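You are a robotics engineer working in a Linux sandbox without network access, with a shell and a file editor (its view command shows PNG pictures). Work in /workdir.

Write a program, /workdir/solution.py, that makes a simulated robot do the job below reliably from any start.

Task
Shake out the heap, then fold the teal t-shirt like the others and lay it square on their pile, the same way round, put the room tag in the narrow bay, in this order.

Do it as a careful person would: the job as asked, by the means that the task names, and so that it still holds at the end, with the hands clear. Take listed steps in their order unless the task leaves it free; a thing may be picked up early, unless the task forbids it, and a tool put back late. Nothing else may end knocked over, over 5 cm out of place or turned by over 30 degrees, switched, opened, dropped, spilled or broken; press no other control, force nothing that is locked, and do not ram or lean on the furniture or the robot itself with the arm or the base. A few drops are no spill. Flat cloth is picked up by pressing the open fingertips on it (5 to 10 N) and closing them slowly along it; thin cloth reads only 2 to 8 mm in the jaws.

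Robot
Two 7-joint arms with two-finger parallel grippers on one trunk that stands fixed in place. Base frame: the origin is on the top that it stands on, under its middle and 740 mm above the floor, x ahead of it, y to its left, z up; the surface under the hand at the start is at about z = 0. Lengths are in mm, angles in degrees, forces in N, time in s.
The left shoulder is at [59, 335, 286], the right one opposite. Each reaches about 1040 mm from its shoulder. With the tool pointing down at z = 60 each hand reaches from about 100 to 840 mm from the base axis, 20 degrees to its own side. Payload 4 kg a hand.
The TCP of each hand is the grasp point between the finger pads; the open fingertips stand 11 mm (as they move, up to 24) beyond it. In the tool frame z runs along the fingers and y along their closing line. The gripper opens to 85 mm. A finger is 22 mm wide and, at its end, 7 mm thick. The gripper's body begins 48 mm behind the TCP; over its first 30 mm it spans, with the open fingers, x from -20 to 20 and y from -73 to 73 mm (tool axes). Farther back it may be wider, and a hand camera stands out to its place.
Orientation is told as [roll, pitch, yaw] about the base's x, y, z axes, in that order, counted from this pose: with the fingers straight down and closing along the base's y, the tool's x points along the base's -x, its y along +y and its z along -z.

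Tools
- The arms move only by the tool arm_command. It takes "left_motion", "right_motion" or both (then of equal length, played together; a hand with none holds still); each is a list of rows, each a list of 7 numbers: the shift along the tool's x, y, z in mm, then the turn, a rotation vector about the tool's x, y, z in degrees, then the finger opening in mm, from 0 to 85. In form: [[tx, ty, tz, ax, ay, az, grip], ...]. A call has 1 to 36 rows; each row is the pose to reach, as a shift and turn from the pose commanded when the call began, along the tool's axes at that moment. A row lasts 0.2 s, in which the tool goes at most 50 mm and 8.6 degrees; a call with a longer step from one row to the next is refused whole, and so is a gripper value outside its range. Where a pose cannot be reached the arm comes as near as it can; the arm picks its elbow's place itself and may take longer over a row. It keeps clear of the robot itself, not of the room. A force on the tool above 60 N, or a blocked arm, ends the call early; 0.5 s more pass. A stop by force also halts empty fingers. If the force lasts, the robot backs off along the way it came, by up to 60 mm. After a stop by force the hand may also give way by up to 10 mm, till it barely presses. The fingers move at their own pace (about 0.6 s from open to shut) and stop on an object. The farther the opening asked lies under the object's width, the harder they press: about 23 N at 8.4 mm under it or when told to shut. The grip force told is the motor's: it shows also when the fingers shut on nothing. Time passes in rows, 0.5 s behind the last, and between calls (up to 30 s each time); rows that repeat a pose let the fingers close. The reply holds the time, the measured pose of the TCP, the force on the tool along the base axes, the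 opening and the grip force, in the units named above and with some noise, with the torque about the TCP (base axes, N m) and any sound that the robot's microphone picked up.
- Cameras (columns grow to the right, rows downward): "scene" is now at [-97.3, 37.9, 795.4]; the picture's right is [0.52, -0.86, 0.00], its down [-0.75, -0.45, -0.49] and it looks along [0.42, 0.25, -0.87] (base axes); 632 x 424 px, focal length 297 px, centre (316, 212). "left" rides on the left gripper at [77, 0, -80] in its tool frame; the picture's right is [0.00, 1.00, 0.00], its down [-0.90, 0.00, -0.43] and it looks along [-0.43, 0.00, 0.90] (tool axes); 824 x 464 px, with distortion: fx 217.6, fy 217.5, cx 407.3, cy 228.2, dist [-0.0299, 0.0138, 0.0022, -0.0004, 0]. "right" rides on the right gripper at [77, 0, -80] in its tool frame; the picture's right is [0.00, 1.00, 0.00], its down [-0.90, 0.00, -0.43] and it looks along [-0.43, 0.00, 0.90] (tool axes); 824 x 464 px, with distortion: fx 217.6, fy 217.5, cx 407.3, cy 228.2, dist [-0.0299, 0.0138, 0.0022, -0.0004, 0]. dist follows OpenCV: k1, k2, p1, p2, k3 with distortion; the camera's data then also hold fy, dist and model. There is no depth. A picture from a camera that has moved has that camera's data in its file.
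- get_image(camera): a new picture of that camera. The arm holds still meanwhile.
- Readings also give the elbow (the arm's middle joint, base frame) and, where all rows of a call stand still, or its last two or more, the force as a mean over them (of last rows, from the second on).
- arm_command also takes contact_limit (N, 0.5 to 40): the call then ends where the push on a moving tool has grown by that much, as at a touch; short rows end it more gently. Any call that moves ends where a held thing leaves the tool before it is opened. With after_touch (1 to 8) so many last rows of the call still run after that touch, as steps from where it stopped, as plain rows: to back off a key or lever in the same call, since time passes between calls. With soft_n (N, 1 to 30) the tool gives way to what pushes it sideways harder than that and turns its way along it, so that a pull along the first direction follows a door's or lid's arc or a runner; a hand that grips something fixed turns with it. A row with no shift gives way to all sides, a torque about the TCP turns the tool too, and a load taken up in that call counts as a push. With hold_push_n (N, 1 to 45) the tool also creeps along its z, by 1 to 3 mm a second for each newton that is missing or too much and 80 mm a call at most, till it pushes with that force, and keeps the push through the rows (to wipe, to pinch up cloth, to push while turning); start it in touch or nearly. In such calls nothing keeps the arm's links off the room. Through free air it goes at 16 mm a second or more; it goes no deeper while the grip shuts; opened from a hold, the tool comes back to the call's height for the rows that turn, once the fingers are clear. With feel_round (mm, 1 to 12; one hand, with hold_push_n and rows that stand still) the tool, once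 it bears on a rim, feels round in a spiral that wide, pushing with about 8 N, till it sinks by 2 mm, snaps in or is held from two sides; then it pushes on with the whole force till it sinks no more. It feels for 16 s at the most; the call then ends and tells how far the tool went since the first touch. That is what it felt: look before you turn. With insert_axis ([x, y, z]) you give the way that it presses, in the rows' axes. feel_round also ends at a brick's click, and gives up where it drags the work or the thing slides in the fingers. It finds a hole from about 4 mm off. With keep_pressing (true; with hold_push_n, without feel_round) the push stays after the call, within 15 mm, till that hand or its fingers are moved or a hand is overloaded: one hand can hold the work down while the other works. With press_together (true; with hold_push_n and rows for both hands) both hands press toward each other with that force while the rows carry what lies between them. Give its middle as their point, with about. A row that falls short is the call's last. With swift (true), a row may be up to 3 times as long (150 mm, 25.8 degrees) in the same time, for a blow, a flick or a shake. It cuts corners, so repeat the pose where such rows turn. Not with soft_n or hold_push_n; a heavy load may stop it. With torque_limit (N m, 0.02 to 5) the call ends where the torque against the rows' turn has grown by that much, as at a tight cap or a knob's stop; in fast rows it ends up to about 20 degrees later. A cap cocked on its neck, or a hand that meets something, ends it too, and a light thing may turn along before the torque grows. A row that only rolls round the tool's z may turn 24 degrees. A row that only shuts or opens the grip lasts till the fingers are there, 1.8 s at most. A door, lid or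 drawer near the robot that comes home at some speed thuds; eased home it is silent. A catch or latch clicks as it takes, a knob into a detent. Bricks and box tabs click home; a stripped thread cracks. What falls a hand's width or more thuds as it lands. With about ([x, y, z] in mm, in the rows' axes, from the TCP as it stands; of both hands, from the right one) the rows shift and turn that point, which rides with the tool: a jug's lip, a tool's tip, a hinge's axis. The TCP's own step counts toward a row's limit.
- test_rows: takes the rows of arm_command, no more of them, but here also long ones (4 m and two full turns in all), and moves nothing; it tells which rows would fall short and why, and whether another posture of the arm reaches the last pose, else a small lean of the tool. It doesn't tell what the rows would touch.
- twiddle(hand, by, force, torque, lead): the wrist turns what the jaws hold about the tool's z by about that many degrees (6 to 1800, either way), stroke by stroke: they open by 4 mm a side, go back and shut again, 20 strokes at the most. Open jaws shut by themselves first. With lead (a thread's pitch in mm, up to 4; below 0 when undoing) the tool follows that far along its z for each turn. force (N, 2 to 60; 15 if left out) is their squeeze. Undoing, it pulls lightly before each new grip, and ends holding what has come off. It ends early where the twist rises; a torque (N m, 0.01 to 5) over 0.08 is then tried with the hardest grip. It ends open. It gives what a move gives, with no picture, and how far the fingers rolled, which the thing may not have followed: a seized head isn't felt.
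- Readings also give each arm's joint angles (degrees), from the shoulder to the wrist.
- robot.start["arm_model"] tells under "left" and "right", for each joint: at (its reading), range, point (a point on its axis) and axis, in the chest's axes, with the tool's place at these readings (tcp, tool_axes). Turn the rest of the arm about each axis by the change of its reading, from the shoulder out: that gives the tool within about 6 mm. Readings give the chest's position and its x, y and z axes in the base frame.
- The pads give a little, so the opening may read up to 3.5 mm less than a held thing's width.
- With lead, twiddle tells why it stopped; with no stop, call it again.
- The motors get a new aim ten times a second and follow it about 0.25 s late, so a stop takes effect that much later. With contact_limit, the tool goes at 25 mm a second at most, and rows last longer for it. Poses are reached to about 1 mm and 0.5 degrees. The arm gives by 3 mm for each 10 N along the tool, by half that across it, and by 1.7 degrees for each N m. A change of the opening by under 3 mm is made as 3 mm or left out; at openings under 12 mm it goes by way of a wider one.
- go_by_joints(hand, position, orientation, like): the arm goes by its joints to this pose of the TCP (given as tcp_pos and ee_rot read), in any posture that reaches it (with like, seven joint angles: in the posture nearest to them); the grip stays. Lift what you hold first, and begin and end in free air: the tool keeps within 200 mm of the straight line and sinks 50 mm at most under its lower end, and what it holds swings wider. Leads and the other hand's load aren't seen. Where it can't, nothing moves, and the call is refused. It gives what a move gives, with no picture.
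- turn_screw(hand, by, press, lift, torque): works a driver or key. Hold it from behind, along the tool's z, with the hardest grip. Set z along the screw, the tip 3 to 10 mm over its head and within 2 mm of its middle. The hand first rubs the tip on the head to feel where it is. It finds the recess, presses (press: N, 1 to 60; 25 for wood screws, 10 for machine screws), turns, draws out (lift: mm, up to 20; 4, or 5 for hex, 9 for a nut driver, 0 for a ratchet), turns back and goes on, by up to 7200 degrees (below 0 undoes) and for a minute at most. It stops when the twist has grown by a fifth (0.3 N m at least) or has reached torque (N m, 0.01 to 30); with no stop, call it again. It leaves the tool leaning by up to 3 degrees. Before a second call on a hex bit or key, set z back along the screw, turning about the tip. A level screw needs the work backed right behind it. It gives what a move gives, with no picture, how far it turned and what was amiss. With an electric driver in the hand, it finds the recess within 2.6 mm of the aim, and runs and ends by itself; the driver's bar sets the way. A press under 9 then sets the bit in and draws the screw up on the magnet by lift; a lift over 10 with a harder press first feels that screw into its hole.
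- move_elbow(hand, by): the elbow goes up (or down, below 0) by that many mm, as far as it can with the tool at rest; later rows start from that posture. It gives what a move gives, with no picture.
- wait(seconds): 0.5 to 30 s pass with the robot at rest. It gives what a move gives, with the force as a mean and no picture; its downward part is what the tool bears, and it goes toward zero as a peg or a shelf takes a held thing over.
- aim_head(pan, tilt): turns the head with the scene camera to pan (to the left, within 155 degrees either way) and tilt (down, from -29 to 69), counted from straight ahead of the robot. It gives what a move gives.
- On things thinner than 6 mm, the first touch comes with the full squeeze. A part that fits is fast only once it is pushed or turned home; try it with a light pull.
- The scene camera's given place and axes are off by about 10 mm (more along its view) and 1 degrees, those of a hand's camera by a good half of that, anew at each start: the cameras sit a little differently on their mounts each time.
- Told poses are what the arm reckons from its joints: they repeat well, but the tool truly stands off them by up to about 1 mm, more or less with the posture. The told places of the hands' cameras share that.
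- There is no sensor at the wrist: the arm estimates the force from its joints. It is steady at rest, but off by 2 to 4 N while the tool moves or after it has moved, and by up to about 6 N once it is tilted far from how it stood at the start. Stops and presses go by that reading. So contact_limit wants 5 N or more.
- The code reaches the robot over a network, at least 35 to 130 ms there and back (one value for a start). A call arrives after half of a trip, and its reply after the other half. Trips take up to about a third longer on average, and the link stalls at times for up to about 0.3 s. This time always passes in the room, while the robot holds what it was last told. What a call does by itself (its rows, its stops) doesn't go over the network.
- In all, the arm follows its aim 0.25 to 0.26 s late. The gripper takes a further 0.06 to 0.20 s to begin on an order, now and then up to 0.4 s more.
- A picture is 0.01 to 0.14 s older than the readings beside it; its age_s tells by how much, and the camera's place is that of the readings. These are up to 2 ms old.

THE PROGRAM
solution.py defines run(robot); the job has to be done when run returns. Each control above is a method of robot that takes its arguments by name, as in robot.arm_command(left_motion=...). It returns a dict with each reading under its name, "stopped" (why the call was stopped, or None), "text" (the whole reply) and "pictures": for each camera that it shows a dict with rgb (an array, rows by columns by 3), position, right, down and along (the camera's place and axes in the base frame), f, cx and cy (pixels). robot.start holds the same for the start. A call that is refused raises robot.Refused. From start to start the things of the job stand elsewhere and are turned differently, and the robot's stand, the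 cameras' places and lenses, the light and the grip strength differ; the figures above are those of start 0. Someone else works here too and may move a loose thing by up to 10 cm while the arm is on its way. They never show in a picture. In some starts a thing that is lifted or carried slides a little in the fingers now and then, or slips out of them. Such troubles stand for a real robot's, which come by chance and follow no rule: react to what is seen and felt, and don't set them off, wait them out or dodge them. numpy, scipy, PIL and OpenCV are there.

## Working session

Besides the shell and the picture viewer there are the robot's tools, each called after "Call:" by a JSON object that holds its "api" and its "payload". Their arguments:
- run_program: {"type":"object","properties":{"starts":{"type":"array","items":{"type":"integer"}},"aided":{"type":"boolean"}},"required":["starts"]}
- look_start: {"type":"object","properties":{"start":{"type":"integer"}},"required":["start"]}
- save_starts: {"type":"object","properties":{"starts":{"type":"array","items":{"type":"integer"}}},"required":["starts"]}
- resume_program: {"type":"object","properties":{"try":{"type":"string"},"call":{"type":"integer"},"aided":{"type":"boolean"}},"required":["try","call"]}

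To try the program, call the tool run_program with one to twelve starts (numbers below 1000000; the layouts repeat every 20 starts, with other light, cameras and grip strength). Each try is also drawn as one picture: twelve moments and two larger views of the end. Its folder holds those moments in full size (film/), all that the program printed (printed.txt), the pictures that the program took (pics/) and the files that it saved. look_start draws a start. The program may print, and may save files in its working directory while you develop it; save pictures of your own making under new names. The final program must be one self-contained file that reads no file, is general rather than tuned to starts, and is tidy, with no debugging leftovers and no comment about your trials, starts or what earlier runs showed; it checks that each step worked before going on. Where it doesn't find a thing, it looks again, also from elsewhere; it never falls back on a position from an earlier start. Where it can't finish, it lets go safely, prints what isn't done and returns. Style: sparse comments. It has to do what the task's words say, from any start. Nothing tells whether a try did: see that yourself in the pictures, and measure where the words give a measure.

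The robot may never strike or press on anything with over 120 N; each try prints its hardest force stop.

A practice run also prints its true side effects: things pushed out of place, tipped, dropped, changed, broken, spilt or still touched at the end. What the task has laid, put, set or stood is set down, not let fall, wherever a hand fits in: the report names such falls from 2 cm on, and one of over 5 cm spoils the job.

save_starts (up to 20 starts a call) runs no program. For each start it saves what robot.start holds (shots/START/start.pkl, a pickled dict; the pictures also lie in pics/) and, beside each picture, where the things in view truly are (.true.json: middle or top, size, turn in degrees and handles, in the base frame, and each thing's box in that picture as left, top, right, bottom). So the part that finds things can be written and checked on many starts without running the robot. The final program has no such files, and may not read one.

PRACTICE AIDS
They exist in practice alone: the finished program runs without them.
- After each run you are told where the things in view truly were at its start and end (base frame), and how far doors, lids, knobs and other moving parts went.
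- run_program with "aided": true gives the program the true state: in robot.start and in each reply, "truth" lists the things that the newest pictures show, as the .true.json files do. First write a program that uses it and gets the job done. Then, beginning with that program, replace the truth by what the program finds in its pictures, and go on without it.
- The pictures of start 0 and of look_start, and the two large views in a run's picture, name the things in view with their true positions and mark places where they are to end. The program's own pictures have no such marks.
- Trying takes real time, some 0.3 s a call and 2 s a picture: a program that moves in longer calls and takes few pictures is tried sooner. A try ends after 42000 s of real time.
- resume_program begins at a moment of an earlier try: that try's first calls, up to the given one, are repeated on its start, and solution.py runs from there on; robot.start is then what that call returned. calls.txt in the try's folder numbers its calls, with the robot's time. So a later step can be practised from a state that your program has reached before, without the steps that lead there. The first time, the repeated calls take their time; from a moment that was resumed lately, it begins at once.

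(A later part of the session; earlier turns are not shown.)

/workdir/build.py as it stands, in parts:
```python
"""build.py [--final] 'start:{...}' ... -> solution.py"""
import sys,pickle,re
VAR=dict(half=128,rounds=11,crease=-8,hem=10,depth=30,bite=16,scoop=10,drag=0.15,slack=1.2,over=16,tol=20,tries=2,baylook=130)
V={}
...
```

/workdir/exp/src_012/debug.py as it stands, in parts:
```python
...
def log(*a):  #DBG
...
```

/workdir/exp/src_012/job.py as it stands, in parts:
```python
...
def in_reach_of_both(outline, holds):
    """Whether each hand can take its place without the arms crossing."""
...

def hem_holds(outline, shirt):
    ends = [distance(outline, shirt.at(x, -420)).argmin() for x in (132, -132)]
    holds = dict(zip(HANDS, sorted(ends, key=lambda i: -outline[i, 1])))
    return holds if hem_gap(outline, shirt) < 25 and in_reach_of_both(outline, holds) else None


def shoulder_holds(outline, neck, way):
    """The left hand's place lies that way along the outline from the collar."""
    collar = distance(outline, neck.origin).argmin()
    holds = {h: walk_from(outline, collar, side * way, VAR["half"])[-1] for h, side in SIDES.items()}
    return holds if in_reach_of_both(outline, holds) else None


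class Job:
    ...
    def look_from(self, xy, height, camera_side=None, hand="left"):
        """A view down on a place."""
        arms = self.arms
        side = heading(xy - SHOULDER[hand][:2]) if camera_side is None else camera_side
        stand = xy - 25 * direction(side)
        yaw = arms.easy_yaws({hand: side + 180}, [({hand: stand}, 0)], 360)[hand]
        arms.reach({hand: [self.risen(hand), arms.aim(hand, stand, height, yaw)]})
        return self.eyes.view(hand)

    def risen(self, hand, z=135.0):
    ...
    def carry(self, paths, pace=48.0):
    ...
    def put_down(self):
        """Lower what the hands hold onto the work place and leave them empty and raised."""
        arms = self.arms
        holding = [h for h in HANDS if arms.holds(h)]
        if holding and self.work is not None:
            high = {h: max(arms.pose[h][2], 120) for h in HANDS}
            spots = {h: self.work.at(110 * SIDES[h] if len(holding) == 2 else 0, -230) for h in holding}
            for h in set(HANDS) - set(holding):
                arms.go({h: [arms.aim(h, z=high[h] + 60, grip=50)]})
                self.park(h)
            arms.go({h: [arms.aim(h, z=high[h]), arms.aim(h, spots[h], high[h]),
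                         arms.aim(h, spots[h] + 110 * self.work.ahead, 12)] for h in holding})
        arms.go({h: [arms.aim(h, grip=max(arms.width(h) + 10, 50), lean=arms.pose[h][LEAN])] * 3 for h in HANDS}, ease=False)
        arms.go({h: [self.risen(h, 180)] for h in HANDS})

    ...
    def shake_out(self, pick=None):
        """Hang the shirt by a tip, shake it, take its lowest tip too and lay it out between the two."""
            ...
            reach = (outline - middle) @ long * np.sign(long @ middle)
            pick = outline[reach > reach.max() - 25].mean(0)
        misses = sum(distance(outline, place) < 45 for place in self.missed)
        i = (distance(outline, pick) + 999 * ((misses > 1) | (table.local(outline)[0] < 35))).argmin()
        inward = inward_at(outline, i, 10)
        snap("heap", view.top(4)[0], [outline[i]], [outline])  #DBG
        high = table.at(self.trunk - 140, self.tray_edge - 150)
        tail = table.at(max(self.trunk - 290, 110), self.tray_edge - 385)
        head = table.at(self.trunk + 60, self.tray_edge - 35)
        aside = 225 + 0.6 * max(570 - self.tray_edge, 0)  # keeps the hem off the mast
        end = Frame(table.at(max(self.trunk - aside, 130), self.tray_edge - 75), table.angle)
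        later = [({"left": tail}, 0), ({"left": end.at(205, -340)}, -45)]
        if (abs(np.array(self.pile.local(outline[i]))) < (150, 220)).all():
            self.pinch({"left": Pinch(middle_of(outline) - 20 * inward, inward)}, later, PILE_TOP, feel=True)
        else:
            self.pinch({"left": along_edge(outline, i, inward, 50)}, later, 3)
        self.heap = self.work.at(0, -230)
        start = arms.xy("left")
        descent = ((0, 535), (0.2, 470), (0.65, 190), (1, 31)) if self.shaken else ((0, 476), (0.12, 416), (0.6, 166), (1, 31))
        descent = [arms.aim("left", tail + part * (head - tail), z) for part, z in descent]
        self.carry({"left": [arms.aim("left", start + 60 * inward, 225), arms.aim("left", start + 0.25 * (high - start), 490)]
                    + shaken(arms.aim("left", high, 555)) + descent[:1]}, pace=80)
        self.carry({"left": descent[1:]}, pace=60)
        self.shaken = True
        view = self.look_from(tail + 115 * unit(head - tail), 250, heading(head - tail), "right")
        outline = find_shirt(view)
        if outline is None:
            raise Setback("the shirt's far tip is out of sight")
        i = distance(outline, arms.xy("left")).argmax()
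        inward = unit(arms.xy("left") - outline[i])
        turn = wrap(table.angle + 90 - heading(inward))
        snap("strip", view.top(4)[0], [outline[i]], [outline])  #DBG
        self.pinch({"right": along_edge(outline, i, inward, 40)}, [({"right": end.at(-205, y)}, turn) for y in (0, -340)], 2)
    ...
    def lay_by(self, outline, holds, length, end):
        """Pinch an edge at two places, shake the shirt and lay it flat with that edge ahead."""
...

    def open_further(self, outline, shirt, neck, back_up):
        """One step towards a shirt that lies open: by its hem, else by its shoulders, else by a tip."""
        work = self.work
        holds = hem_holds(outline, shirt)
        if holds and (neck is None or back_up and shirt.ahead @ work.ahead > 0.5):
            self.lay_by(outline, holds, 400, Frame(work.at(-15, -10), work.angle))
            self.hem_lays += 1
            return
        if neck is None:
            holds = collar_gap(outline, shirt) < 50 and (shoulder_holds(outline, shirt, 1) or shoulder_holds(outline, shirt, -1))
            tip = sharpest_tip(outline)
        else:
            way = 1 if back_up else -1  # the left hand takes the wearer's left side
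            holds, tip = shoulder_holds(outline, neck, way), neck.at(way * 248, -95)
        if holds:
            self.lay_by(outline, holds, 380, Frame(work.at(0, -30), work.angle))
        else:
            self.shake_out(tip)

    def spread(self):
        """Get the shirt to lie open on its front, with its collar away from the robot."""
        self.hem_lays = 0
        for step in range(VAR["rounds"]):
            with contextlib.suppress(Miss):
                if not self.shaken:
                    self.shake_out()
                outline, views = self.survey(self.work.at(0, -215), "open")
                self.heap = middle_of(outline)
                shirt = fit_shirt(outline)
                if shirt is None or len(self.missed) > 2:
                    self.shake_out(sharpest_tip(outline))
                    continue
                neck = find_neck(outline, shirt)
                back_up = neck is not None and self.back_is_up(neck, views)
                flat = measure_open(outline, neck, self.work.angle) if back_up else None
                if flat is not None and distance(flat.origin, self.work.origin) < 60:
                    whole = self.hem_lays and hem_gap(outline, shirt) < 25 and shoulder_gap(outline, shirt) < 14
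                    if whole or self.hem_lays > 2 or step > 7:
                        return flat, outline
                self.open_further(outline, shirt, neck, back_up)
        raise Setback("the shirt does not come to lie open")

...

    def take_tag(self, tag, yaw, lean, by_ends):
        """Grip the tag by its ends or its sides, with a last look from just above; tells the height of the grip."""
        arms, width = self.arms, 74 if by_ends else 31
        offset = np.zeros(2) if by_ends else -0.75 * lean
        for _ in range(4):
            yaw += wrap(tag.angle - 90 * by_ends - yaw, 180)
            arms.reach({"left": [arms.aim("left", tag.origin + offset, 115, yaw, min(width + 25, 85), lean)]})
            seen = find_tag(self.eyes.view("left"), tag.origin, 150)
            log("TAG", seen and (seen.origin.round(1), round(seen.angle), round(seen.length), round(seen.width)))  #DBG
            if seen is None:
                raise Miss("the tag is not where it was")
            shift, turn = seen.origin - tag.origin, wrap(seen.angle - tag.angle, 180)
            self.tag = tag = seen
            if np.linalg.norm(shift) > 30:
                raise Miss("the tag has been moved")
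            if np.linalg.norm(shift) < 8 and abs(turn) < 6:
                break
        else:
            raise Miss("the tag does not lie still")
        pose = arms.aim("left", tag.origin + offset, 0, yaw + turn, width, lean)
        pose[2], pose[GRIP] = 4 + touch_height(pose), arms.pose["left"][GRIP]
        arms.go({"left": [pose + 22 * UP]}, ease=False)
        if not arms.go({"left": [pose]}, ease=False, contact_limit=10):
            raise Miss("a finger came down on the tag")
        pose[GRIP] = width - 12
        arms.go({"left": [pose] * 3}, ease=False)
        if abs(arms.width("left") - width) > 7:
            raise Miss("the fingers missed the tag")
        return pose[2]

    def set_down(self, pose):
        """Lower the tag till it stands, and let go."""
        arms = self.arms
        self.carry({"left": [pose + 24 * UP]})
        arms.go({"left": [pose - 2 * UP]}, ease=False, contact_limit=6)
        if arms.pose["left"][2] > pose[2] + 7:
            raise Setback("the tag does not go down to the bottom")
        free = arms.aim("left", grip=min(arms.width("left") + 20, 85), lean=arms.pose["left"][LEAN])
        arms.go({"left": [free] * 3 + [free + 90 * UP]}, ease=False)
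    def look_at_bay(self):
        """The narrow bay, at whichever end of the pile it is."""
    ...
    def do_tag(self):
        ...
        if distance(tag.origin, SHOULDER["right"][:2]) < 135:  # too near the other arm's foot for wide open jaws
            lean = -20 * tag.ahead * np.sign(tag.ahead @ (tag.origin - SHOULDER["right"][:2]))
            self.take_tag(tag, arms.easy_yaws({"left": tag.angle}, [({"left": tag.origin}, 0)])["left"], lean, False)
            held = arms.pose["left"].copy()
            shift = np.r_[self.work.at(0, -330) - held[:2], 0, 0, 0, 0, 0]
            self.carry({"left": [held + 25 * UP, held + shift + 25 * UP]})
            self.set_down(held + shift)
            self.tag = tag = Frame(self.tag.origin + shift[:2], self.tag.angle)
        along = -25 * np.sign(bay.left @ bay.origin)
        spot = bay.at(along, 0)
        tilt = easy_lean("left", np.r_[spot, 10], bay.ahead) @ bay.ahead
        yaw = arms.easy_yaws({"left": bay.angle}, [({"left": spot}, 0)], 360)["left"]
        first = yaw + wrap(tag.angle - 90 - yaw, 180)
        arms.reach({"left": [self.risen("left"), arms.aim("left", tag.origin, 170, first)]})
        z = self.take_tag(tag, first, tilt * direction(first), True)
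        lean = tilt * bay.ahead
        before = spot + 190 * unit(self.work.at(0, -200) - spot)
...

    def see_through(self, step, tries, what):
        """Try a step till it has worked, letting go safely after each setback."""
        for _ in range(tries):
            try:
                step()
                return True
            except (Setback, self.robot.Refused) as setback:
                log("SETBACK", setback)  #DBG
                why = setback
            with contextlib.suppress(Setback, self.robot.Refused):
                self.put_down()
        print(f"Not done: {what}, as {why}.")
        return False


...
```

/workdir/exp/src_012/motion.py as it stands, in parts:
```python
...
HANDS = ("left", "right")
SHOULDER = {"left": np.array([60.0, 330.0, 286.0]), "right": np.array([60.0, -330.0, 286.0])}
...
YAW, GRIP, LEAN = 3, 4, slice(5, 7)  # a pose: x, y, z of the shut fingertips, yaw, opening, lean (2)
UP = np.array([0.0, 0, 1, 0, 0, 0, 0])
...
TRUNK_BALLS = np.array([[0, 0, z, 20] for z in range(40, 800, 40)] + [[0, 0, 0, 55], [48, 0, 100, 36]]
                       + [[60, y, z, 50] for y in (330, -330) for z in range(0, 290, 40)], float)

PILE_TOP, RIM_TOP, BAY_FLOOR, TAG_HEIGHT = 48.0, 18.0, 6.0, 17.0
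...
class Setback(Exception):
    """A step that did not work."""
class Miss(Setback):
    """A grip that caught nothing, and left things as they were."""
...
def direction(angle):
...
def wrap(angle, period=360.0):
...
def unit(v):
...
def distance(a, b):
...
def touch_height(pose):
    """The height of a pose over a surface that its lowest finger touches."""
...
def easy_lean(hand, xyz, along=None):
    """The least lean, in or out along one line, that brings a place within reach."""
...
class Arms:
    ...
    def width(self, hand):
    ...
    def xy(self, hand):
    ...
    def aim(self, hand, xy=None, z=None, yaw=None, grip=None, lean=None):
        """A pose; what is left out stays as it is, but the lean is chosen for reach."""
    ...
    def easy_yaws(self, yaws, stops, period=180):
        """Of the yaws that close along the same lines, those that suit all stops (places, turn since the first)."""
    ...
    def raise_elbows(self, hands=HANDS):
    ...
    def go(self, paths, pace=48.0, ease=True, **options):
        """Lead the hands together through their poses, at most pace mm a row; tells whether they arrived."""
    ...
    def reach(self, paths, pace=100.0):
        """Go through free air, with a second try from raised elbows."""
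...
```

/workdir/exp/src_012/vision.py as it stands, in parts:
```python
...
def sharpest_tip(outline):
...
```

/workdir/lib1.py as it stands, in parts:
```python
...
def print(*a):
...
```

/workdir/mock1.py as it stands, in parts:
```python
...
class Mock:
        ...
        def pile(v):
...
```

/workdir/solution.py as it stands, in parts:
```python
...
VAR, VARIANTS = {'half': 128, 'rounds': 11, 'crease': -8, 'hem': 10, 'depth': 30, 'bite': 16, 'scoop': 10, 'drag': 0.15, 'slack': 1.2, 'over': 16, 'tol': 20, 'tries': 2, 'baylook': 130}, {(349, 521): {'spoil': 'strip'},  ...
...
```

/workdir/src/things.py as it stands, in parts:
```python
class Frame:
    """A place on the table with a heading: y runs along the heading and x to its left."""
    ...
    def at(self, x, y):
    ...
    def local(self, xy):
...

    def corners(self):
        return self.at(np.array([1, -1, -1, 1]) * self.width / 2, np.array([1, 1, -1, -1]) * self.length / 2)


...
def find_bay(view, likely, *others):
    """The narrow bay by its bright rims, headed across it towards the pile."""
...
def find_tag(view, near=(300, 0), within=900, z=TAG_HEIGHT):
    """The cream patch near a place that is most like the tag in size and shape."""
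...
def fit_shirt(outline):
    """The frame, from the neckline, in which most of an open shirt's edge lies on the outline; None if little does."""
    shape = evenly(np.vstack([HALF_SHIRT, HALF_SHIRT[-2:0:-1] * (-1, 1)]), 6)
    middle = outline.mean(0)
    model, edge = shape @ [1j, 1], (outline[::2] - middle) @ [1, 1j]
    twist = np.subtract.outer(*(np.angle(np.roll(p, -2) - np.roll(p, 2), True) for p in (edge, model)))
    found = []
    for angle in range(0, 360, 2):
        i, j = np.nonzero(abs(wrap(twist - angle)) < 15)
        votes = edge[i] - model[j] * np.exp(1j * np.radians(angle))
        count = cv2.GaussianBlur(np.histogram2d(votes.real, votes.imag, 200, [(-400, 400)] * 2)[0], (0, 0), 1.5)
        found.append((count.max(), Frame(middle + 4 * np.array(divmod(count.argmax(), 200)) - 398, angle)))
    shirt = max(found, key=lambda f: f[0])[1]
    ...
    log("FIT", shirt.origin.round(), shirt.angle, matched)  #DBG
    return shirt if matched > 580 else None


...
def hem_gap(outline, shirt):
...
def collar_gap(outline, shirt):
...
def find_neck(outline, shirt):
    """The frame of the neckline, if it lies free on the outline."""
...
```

View /workdir/view/a.png

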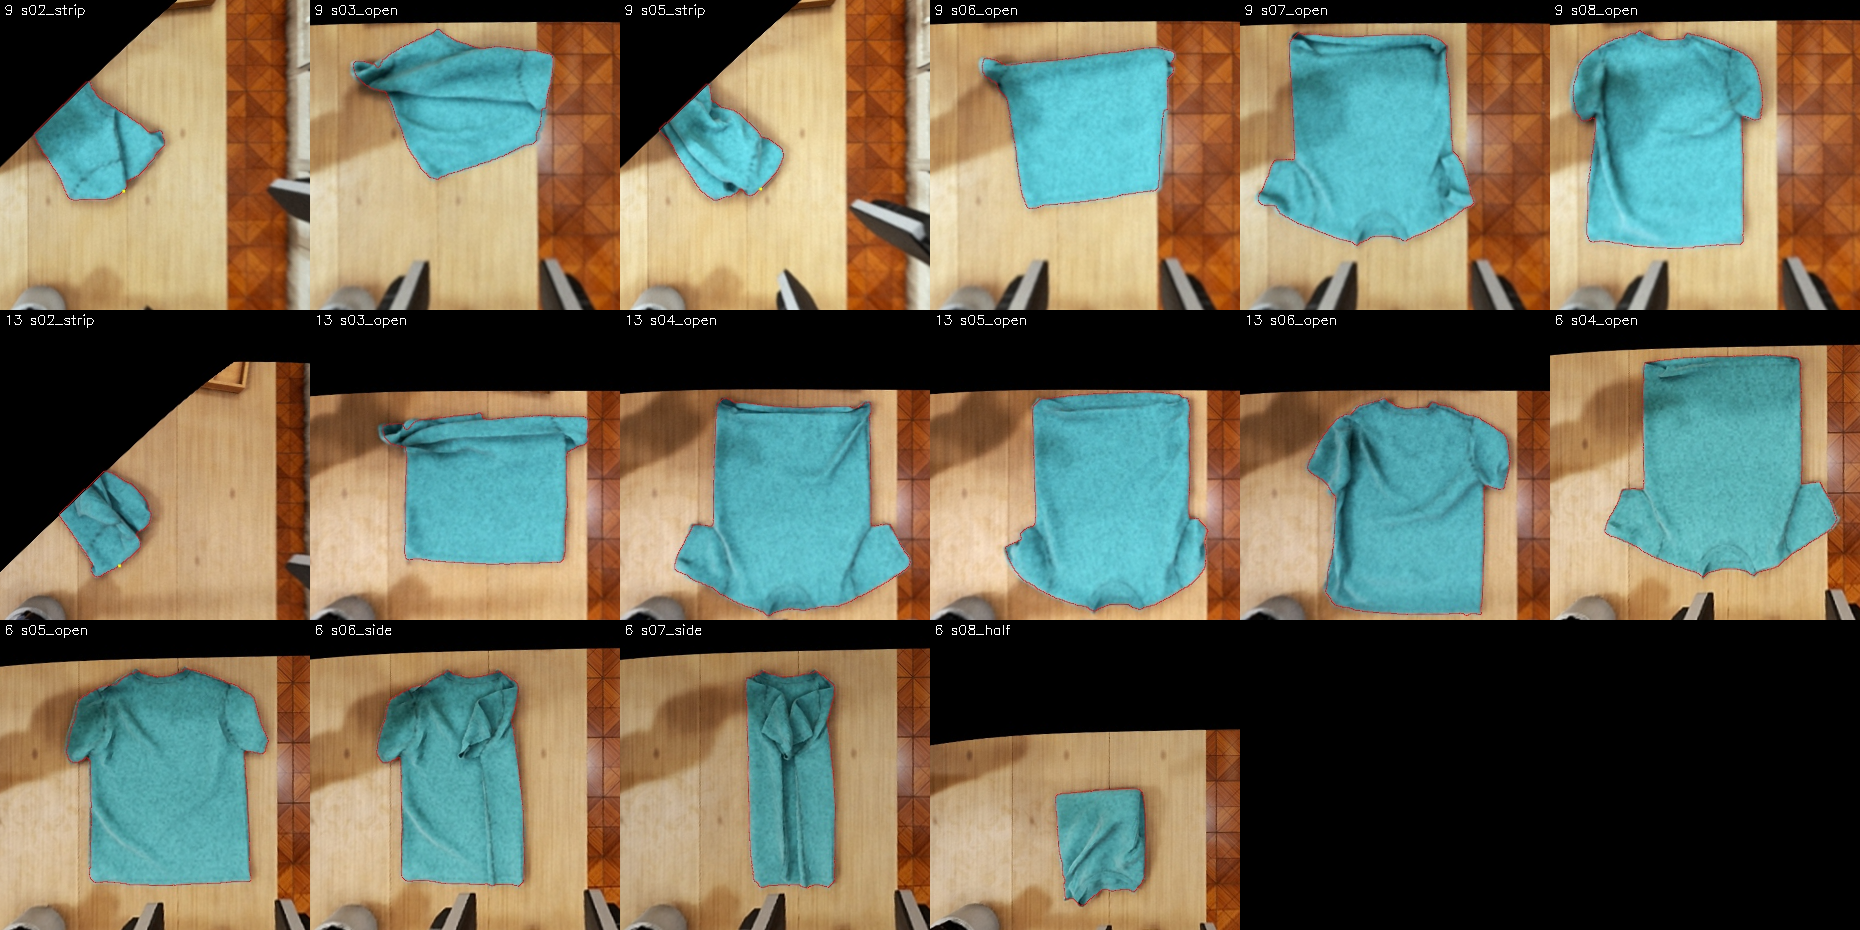

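```bash
cd /workdir && python - <<'E'
def rep(a,b,n=1):
    global s
    assert s.count(a)==n,(a,s.count(a))
    s=s.replace(a,b)
p='src/motion.py';s=open(p).read()
rep("for z in range(0, 290, 40)]","for z in range(0, 450, 40)]")
open(p,'w').write(s)
p='src/things.py';s=open(p).read()
rep('''"""The frame, from the neckline, in which most of an open shirt's edge lies on the outline; None if little does."""''',
'''"""The frame, from the neckline, in which most of an open shirt's edge lies on the outline, and how much does."""''')
rep("return shirt if matched > 580 else None","return shirt, matched")
rep('''    def corners(self):''','''    def covers(self, xy, across, along):
        x, y = self.local(xy)
        return (abs(x) < across) & (abs(y) < along)

    def corners(self):''')
open(p,'w').write(s)
p='src/job.py';s=open(p).read()
a=s.index("def hem_holds(");b=s.index("def shoulder_holds(")
s=s[:a]+'''def holds_near(outline, places):
    """The outline's points next to two places, shared out between the hands."""
    ends = [distance(outline, place).argmin() for place in places]
    holds = dict(zip(HANDS, sorted(ends, key=lambda i: -outline[i, 1])))
    return holds if in_reach_of_both(outline, holds) else None


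'''+s[b:]
rep('''        arms.reach({hand: [self.risen(hand), arms.aim(hand, stand, height, yaw)]})
        return self.eyes.view(hand)''','''        with contextlib.suppress(Setback):
            arms.reach({hand: [self.risen(hand), arms.aim(hand, stand, height, yaw)]})
        return self.eyes.view(hand)''')
rep('''        stand = xy - 25 * direction(side)
''','''        stand = xy - 25 * direction(side)
        if hand == "left":
            stand -= max(200 - distance(stand, SHOULDER["right"][:2]), 0) * direction(side)
''')
rep('''        head = table.at(self.trunk + 60, self.tray_edge - 35)
''','''        far = self.shaken or VAR["far"]
        head = table.at(self.trunk + (VAR["head"] if far else 60), self.tray_edge - 35)
''')
rep('''        if (abs(np.array(self.pile.local(outline[i]))) < (150, 220)).all():''','''        if self.pile.covers(outline[i], 150, 220):''')
rep('''((0, 535), (0.2, 470), (0.65, 190), (1, 31)) if self.shaken else''','''((0, 500), (0.12, 430), (0.5, 175), (0.82, 50), (1, 31)) if far else''')
rep('''        view = self.look_from(tail + 115 * unit(head - tail), 250,''','''        view = self.look_from(head + (400 if far else 380) * unit(tail - head), 250,''')
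a=s.index("    def open_further(");b=s.index("    def spread(")
s=s[:a]+'''    def open_further(self, outline, shirt, matched, neck, back_up):
        """One step towards a shirt that lies open: by its hem, else by its shoulders or a side, else by a tip."""
        work = self.work
        holds = matched > 490 and hem_gap(outline, shirt) < 25 and holds_near(outline, shirt.at(np.array([132, -132]), -420))
        if holds and (neck is None or back_up and shirt.ahead @ work.ahead > 0.5):
            self.lay_by(outline, holds, 400, Frame(work.at(-15, -10), work.angle))
            self.hem_lays += 1
            return
        way = 1 if back_up else -1  # the left hand is to take the wearer's left side
        if neck is not None and VAR.get("spoil") == "flip" and self.hem_lays: VAR.pop("spoil"); way = -way  #DBG
        if neck is not None and not shoulder_holds(outline, neck, way) and holds:
            on_table = outline[self.table.local(outline)[0] > 22]
            holds = holds_near(on_table, shirt.at(way * np.array([160, 215]), np.array([-395, -140])))
            if holds:
                log("FLIP", way)  #DBG
                return self.lay_by(on_table, holds, 330, Frame(work.at(0, -35), work.angle))
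        collar = neck or matched > 700 and collar_gap(outline, shirt) < 50 and shirt
        holds = collar and (shoulder_holds(outline, collar, way) or shoulder_holds(outline, collar, -way))
        if holds:
            self.lay_by(outline, holds, 380, Frame(work.at(0, -30), work.angle))
        else:
            self.shake_out(sharpest_tip(outline))

'''+s[b:]
rep('''                shirt = fit_shirt(outline)
                if shirt is None or len(self.missed) > 2:
                    self.shake_out(sharpest_tip(outline))
                    continue
                neck = find_neck(outline, shirt)
''','''                if len(self.missed) > 2:
                    self.shake_out(sharpest_tip(outline))
                    continue
                shirt, matched = fit_shirt(outline)
                neck = find_neck(outline, shirt) if matched > 580 else None
''')
rep("self.open_further(outline, shirt, neck, back_up)","self.open_further(outline, shirt, matched, neck, back_up)")
rep('''            arms.go({h: [arms.aim(h, z=high[h]), arms.aim(h, spots[h], high[h]),
                         arms.aim(h, spots[h] + 110 * self.work.ahead, 12)] for h in holding})''',
'''            arms.go({h: [arms.aim(h, z=high[h]), arms.aim(h, spots[h], high[h]),
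                         arms.aim(h, spots[h] + 110 * self.work.ahead, 12 if arms.width(h) < 20 else 0)] for h in holding})''')
# tag
rep('''    def take_tag(self, tag, yaw, lean, by_ends):
        """Grip the tag by its ends or its sides, with a last look from just above; tells the height of the grip."""''',
'''    def take_tag(self, tag, yaw, lean, by_ends, floor=0.0):
        """Grip the tag by its ends or its sides, with a last look from above; tells the grip's height over the floor."""''')
rep('''            seen = find_tag(self.eyes.view("left"), tag.origin, 150)''','''            seen = find_tag(self.eyes.view("left"), tag.origin, 150, floor + TAG_HEIGHT)''')
rep('''        pose[2], pose[GRIP] = 4 + touch_height(pose), arms.pose["left"][GRIP]
        arms.go({"left": [pose + 22 * UP]}, ease=False)
        if not arms.go({"left": [pose]}, ease=False, contact_limit=10):
            raise Miss("a finger came down on the tag")
''','''        pose[2], pose[GRIP] = floor + 4 + touch_height(pose), arms.pose["left"][GRIP]
        if not self.feel_down(pose, 80 if self.pile.covers(tag.origin, 150, 140) else 28):
            raise Miss("a finger came down on something")
''')
rep('''        return pose[2]

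    def set_down(self, pose):
        """Lower the tag till it stands, and let go."""
        arms = self.arms
        self.carry({"left": [pose + 24 * UP]})
        arms.go({"left": [pose - 2 * UP]}, ease=False, contact_limit=6)
        if arms.pose["left"][2] > pose[2] + 7:
            raise Setback("the tag does not go down to the bottom")
''','''        return pose[2] - floor

    def set_down(self, pose):
        """Lower the tag till it stands, and let go."""
        arms = self.arms
        self.carry({"left": [pose + 22 * UP]})
        if not self.feel_down(pose - 2 * UP, 24):
            raise Setback("the tag does not go down to the bottom")
''')
rep('''    def take_tag(''','''    def feel_down(self, pose, last):
        """Lower the left hand, gently over the last stretch; tells whether it got there."""
        if self.arms.pose["left"][2] > pose[2] + last + 8:
            self.arms.go({"left": [pose + last * UP]}, ease=False)
        for limit in (7, 10):
            self.arms.go({"left": [pose]}, ease=False, contact_limit=limit)
            if self.arms.pose["left"][2] < pose[2] + 7:
                return True
        return False

    def take_tag(''')
a=s.index("        along = -25 * np.sign");b=s.index("    def see_through(")
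s=s[:a]+'''        near_end = -np.sign(bay.left @ bay.origin)
        before, spot = bay.at(210 * near_end, 0), bay.at(25 * near_end, 0)
        tilt = easy_lean("left", np.r_[spot, 10], bay.ahead) @ bay.ahead
        yaw = arms.easy_yaws({"left": bay.angle}, [({"left": spot}, 0)], 360)["left"]
        first = yaw + wrap(tag.angle - 90 - yaw, 180)
        arms.reach({"left": [self.risen("left"), arms.aim("left", tag.origin, 170, first)]})
        z = self.take_tag(tag, first, tilt * direction(first), True, BAY_FLOOR * bay.covers(tag.origin, 110, 30))
        lean = tilt * bay.ahead
        high = z + (110 if self.pile.covers(np.linspace(arms.xy("left"), before), 170, 160).any() else 32)
        self.carry({"left": [self.risen("left", high), arms.aim("left", before, high, yaw, lean=lean)]})
        arms.raise_elbows(["left"])
        self.carry({"left": [arms.aim("left", xy, z + 32, yaw, lean=lean) for xy in (before, spot)]}, pace=35)
        self.set_down(arms.aim("left", spot, z + BAY_FLOOR, yaw, lean=lean))
        arms.go({"left": [self.risen("left", 150)]})
        view = self.eyes.view("left")
        bay, self.tag = find_bay(view, bay) or self.look_at_bay(), find_tag(view, spot, 100, BAY_FLOOR + TAG_HEIGHT)
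        log("TAG IN BAY", self.tag and (np.round(bay.local(self.tag.origin)), round(wrap(self.tag.angle - bay.angle - 90, 180))))  #DBG
        if self.tag is None or not bay.covers(self.tag.corners(), 112, 32).all():
            raise Setback("the tag does not lie in the narrow bay")

'''+s[b:]
open(p,'w').write(s)
p='build.py';s=open(p).read()
rep("bite=16","bite=20,far=0,head=190")
open(p,'w').write(s)
E
python build.py; sed -n '/    def do_tag/,/def see_through/p' src/job.py; for n in 13 8 0; do ONLYTAG=1 timeout 200 python mock1.py $n 2>&1 | grep -E -A1 'TAG|SETB|==|Error|!!|File' | cut -c1-170 | head -20; done
```

```text
    def do_tag(self):
        arms = self.arms
        self.park("right")
        bay = self.look_at_bay()
        self.tag = tag = self.seek("room tag", find_tag, [self.eyes.view("scene")], self.tag and self.tag.origin)
        if distance(tag.origin, SHOULDER["right"][:2]) < 135:  # too near the other arm's foot for wide open jaws
            lean = -20 * tag.ahead * np.sign(tag.ahead @ (tag.origin - SHOULDER["right"][:2]))
            self.take_tag(tag, arms.easy_yaws({"left": tag.angle}, [({"left": tag.origin}, 0)])["left"], lean, False)
            held = arms.pose["left"].copy()
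            shift = np.r_[self.work.at(0, -330) - held[:2], 0, 0, 0, 0, 0]
            self.carry({"left": [held + 25 * UP, held + shift + 25 * UP]})
            self.set_down(held + shift)
            self.tag = tag = Frame(self.tag.origin + shift[:2], self.tag.angle)
        near_end = -np.sign(bay.left @ bay.origin)
        before, spot = bay.at(210 * near_end, 0), bay.at(25 * near_end, 0)
        tilt = easy_lean("left", np.r_[spot, 10], bay.ahead) @ bay.ahead
        yaw = arms.easy_yaws({"left": bay.angle}, [({"left": spot}, 0)], 360)["left"]
        first = yaw + wrap(tag.angle - 90 - yaw, 180)
        arms.reach({"left": [self.risen("left"), arms.aim("left", tag.origin, 170, first)]})
        z = self.take_tag(tag, first, tilt * direction(first), True, BAY_FLOOR * bay.covers(tag.origin, 110, 30))
        lean = tilt * bay.ahead
        high = z + (110 if self.pile.covers(np.linspace(arms.xy("left"), before), 170, 160).any() else 32)
        self.carry({"left": [self.risen("left", high), arms.aim("left", before, high, yaw, lean=lean)]})
        arms.raise_elbows(["left"])
        self.carry({"left": [arms.aim("left", xy, z + 32, yaw, lean=lean) for xy in (before, spot)]}, pace=35)
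        self.set_down(arms.aim("left", spot, z + BAY_FLOOR, yaw, lean=lean))
        arms.go({"left": [self.risen("left", 150)]})
        view = self.eyes.view("left")
        bay, self.tag = find_bay(view, bay) or self.look_at_bay(), find_tag(view, spot, 100, BAY_FLOOR + TAG_HEIGHT)
        log("TAG IN BAY", self.tag and (np.round(bay.local(self.tag.origin)), round(wrap(self.tag.angle - bay.angle - 90, 180))))  #DBG
        if self.tag is None or not bay.covers(self.tag.corners(), 112, 32).all():
            raise Setback("the tag does not lie in the narrow bay")

    def see_through(self, step, tries, what):
TAG (array([ 161.4, -335.5]), 43, 75, 30)
MOVE 2  t=15.3 miss 0 l [172, -325, 35, -137, -15, -14] w 56.0 F [0, 0, 0] q[70,56,-2,68,-22,50,-101] 
--
TAG (array([ 242.7, -133.4]), 43, 73, 32)
MOVE 2  t=28.1 miss 0 l [243, -133, 23, -227, 0, 0] w 85.0 F [0, 0, 0] q[59,45,-15,95,15,43,-34] 
--
TAG IN BAY (array([25., -1.]), 0)
MOVE 9 {'swift': True} t=42.8 miss 0 l [480, 330, 290, -90, 0, 0] w 85.0 F [0, 0, 0] q[6,15,8,87,-2,78,-88] 
== start 13 t 43 awake 0
TAG (array([ 202.7, -259.8]), 34, 74, 33)
MOVE 2  t=23.4 miss 0 l [203, -260, 23, -236, 0, 0] w 85.0 F [0, 0, 0] q[69,56,-14,68,14,58,-29] 
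--
TAG IN BAY (array([25.,  0.]), 0)
MOVE 8 {'swift': True} t=39.1 miss 0 l [480, 330, 290, -90, 0, 0] w 85.0 F [0, 0, 0] q[7,15,10,87,-3,78,-87] 
== start 8 t 39 awake 0
TAG (array([ 129.7, -157.2]), 73, 73, 32)
MOVE 2  t=23.2 miss 0 l [130, -157, 22, -197, 0, 0] w 85.0 F [0, 0, 0] q[72,44,-16,96,17,42,-79] 
--
TAG IN BAY (array([25.,  0.]), 0)
MOVE 9 {'swift': True} t=38.9 miss 0 l [480, 330, 290, -90, 0, 0] w 85.0 F [0, 0, 0] q[-6,16,-8,87,2,78,-92] 
== start 0 t 39 awake 0
```

```bash
cd /workdir && sed -i 's/\.any() else 32)/.any() else 36)/; s/arms.aim("left", xy, z + 32, yaw/arms.aim("left", xy, z + 36, yaw/' src/job.py && python build.py '10:far=1' '11:far=1' '15:far=1' '16:far=1' '12:spoil="flip",rounds=8,tries=1,far=1' '7:spoil="flip",rounds=8,tries=1' '19:spoil="strip",rounds=8,far=1' '1:spoil="strip",rounds=8' && cp -r src exp/src_013 && python - <<'E'
import re
s=open('solution.py').read()
print(re.search('VAR, VARIANTS.*',s).group(0))
E
cat > /tmp/b.sh <<'E'
cd /workdir; cp solution.py /tmp/sol_keep.py; python build.py '14:far=1,rounds=1,tries=1' '0:far=1,rounds=1,tries=1' '16:far=1,rounds=1,tries=1'; cp solution.py /tmp/sol_m.py; cp /tmp/sol_keep.py solution.py
for n in 14 0 16; do (SOL=/tmp/sol_m.py timeout 200 python mock1.py $n 2>&1 | sed -e 's/ F \[0, 0, 0\]//g' | sed '/FIT/q' > /tmp/m$n.txt) & done; wait
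for n in 14 0 16; do echo == $n; grep -E '!!|Error|File' /tmp/m$n.txt | cut -c1-150; grep MOVE /tmp/m$n.txt | tail -9 | head -3 | cut -c1-150; done
E
sh /tmp/b.sh
```

```text
VAR, VARIANTS = {'half': 128, 'rounds': 11, 'crease': -8, 'hem': 10, 'depth': 30, 'bite': 20, 'far': 0, 'head': 190, 'scoop': 10, 'drag': 0.15, 'slack': 1.2, 'over': 16, 'tol': 20, 'tries': 2, 'baylook': 130}, {(444, 608): {'far': 1}, (384, 495): {'far': 1}, (456, 598): {'far': 1}, (389, 522): {'far': 1}, (492, 527): {'spoil': 'flip', 'rounds': 8, 'tries': 1, 'far': 1}, (458, 509): {'spoil': 'flip', 'rounds': 8, 'tries': 1}, (407, 633): {'spoil': 'strip', 'rounds': 8, 'far': 1}, (439, 612): {'spoil': 'strip', 'rounds': 8}}  #DBG
== 14
MOVE 17 {'swift': True} t=27.0 miss 0 l [170, 439, 31, -206, -14, -14] w 2.4 q[-45,29,0,139,0,31,71] 
MOVE 8 {'swift': True} t=29.4 miss 0 r [236, 19, 250, -81, 0, 0] w 85.0 q[65,13,2,98,-1,69,36] 
MOVE 3 {'swift': True} t=31.0 miss 0 r [206, 139, 89, -83, 0, 0] w 40.0 q[73,36,1,94,-1,50,25] 
== 0
MOVE 1 {'contact_limit': 7} t=55.3 miss 0 l [130, -157, -5, -197, 0, 0] w 85.0 q[64,50,-29,96,33,42,-92] 
MOVE 3  t=56.7 miss 0 l [130, -157, -5, -197, 0, 0] w 75.0 q[64,50,-29,96,33,42,-92] 
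MOVE 13  t=60.1 miss 0 l [510, 180, 31, -230, 0, 0] w 75.0 q[-8,50,-44,99,43,50,-5] 
== 16
MOVE 16 {'swift': True} t=27.2 miss 0 l [244, 516, 31, -212, -1, -1] w 2.4 q[-52,26,-8,137,11,19,66] 
MOVE 8 {'swift': True} t=29.6 miss 0 r [311, 96, 250, -81, 0, 0] w 85.0 q[62,27,4,78,-2,76,41] 
MOVE 3 {'swift': True} t=31.2 miss 0 r [260, 216, 89, -87, 0, 0] w 40.0 q[72,47,4,72,-4,61,26] 
```

```bash
cd /workdir && sed -n '8,24p' /tmp/m0.txt | grep -v TRUTH | cut -c1-190
```

```text
MOVE 5 {'swift': True} t=6.0 miss 0 l [430, 200, 305, -270, -2, 1] w 85.0 q[5,14,-18,87,4,82,66] r [380, -120, 255, -250, 0, 0] w 85.0 q[74,15,53,100,-13,71,-88] 
CALIB 1137 0.02 [[-0.02, 0.05, -0.03, 0.01, 0.0, 0.01], [0.04, 0.05, -0.05, 0.01, -0.01, 0.0], [-0.06, -0.13, -0.07, -0.01, 0.0, 0.01]]
TABLE [435. -39.] 45.0 0.262
ENDS [0. 0.]
ENDS [0. 0.]
MOVE 11 {'swift': True} t=9.5 miss 0 l [480, 330, 290, -90, 0, 0] w 85.0 q[11,16,14,87,-4,78,-86] 
MOVE 11 {'swift': True} t=12.4 miss 0 r [330, -560, 290, -90, -6, 5] w 85.0 q[-10,15,40,92,-8,85,141] 
ENDS [0. 0.]
ENDS [0. 0.]
PLACE trunk 335 tray 590 top 548.0
MOVE 2 {'swift': True} t=15.9 miss 0 r [330, -560, 290, -90, -6, 5] w 85.0 q[-10,15,40,92,-8,85,141] 
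MOVE 6 {'swift': True} t=17.9 miss 0 l [444, 717, 235, -135, 0, 0] w 85.0 q[-37,35,15,68,-9,79,6] 
```

```bash
cd /workdir && sed -n '25,42p' /tmp/m0.txt | grep -v TRUTH | cut -c1-190
```

```text
MOVE 2 {'swift': True} t=19.3 miss 0 l [420, 675, 136, -132, 0, 0] w 38.0 q[-35,34,15,89,-9,58,4] 
MOVE 3 {'contact_limit': 7} t=20.7 miss 0 l [420, 675, 3, -132, 0, 0] w 38.0 q[-37,46,12,96,-13,40,7] 
MOVE 8 {'hold_push_n': 7} t=23.1 miss 4 l [434, 662, -1, -132, 0, 0] w 2.4 q[-34,46,12,96,-13,40,5] 
MOVE 26 {'swift': True} t=29.1 miss 0 l [304, -14, 500, -132, 5, -7] w 2.4 q[42,13,-19,53,5,106,-106] 
MOVE 14 {'swift': True} t=32.7 miss 0 l [258, 527, 31, -132, 0, 0] w 2.4 q[-45,26,0,136,0,18,-3] 
MOVE 9 {'swift': True} t=35.3 miss 0 r [294, 103, 250, -85, 0, 0] w 85.0 q[67,27,8,78,-4,76,37] 
SETBACK the shirt's far tip is out of sight
MOVE 2  t=36.6 miss 0 r [294, 103, 310, -85, 0, 0] w 50.0 q[67,25,9,69,-4,86,36] 
MOVE 9 {'swift': True} t=39.2 miss 0 r [330, -560, 290, -90, -6, 5] w 50.0 q[-10,15,41,92,-8,85,141] 
MOVE 15  t=43.1 miss 0 l [384, 221, 12, -132, 0, 0] w 2.4 q[9,34,-12,126,18,22,-84] 
MOVE 3  t=44.5 miss 0 l [384, 221, 12, -132, 0, 0] w 50.0 q[9,34,-12,126,18,22,-84] r [330, -560, 290, -90, -6, 5] w 60.0 q[-10,15,41,92,-8,85,141] 
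MOVE 4  t=46.1 miss 0 l [384, 221, 180, -132, 0, 0] w 50.0 q[-1,13,-23,113,6,54,-73] r [330, -560, 290, -90, -6, 5] w 60.0 q[-10,15,41,92,-8,85,141] 
Not done: folding the shirt and laying it on the pile, as the shirt's far tip is out of sight.
MOVE 2 {'swift': True} t=47.3 miss 0 r [330, -560, 290, -90, -6, 5] w 60.0 q[-10,15,41,92,-8,85,141] 
MOVE 5 {'swift': True} t=49.1 miss 0 l [636, 333, 270, -180, 0, 0] w 50.0 q[-12,41,-27,53,17,89,-10] 
```

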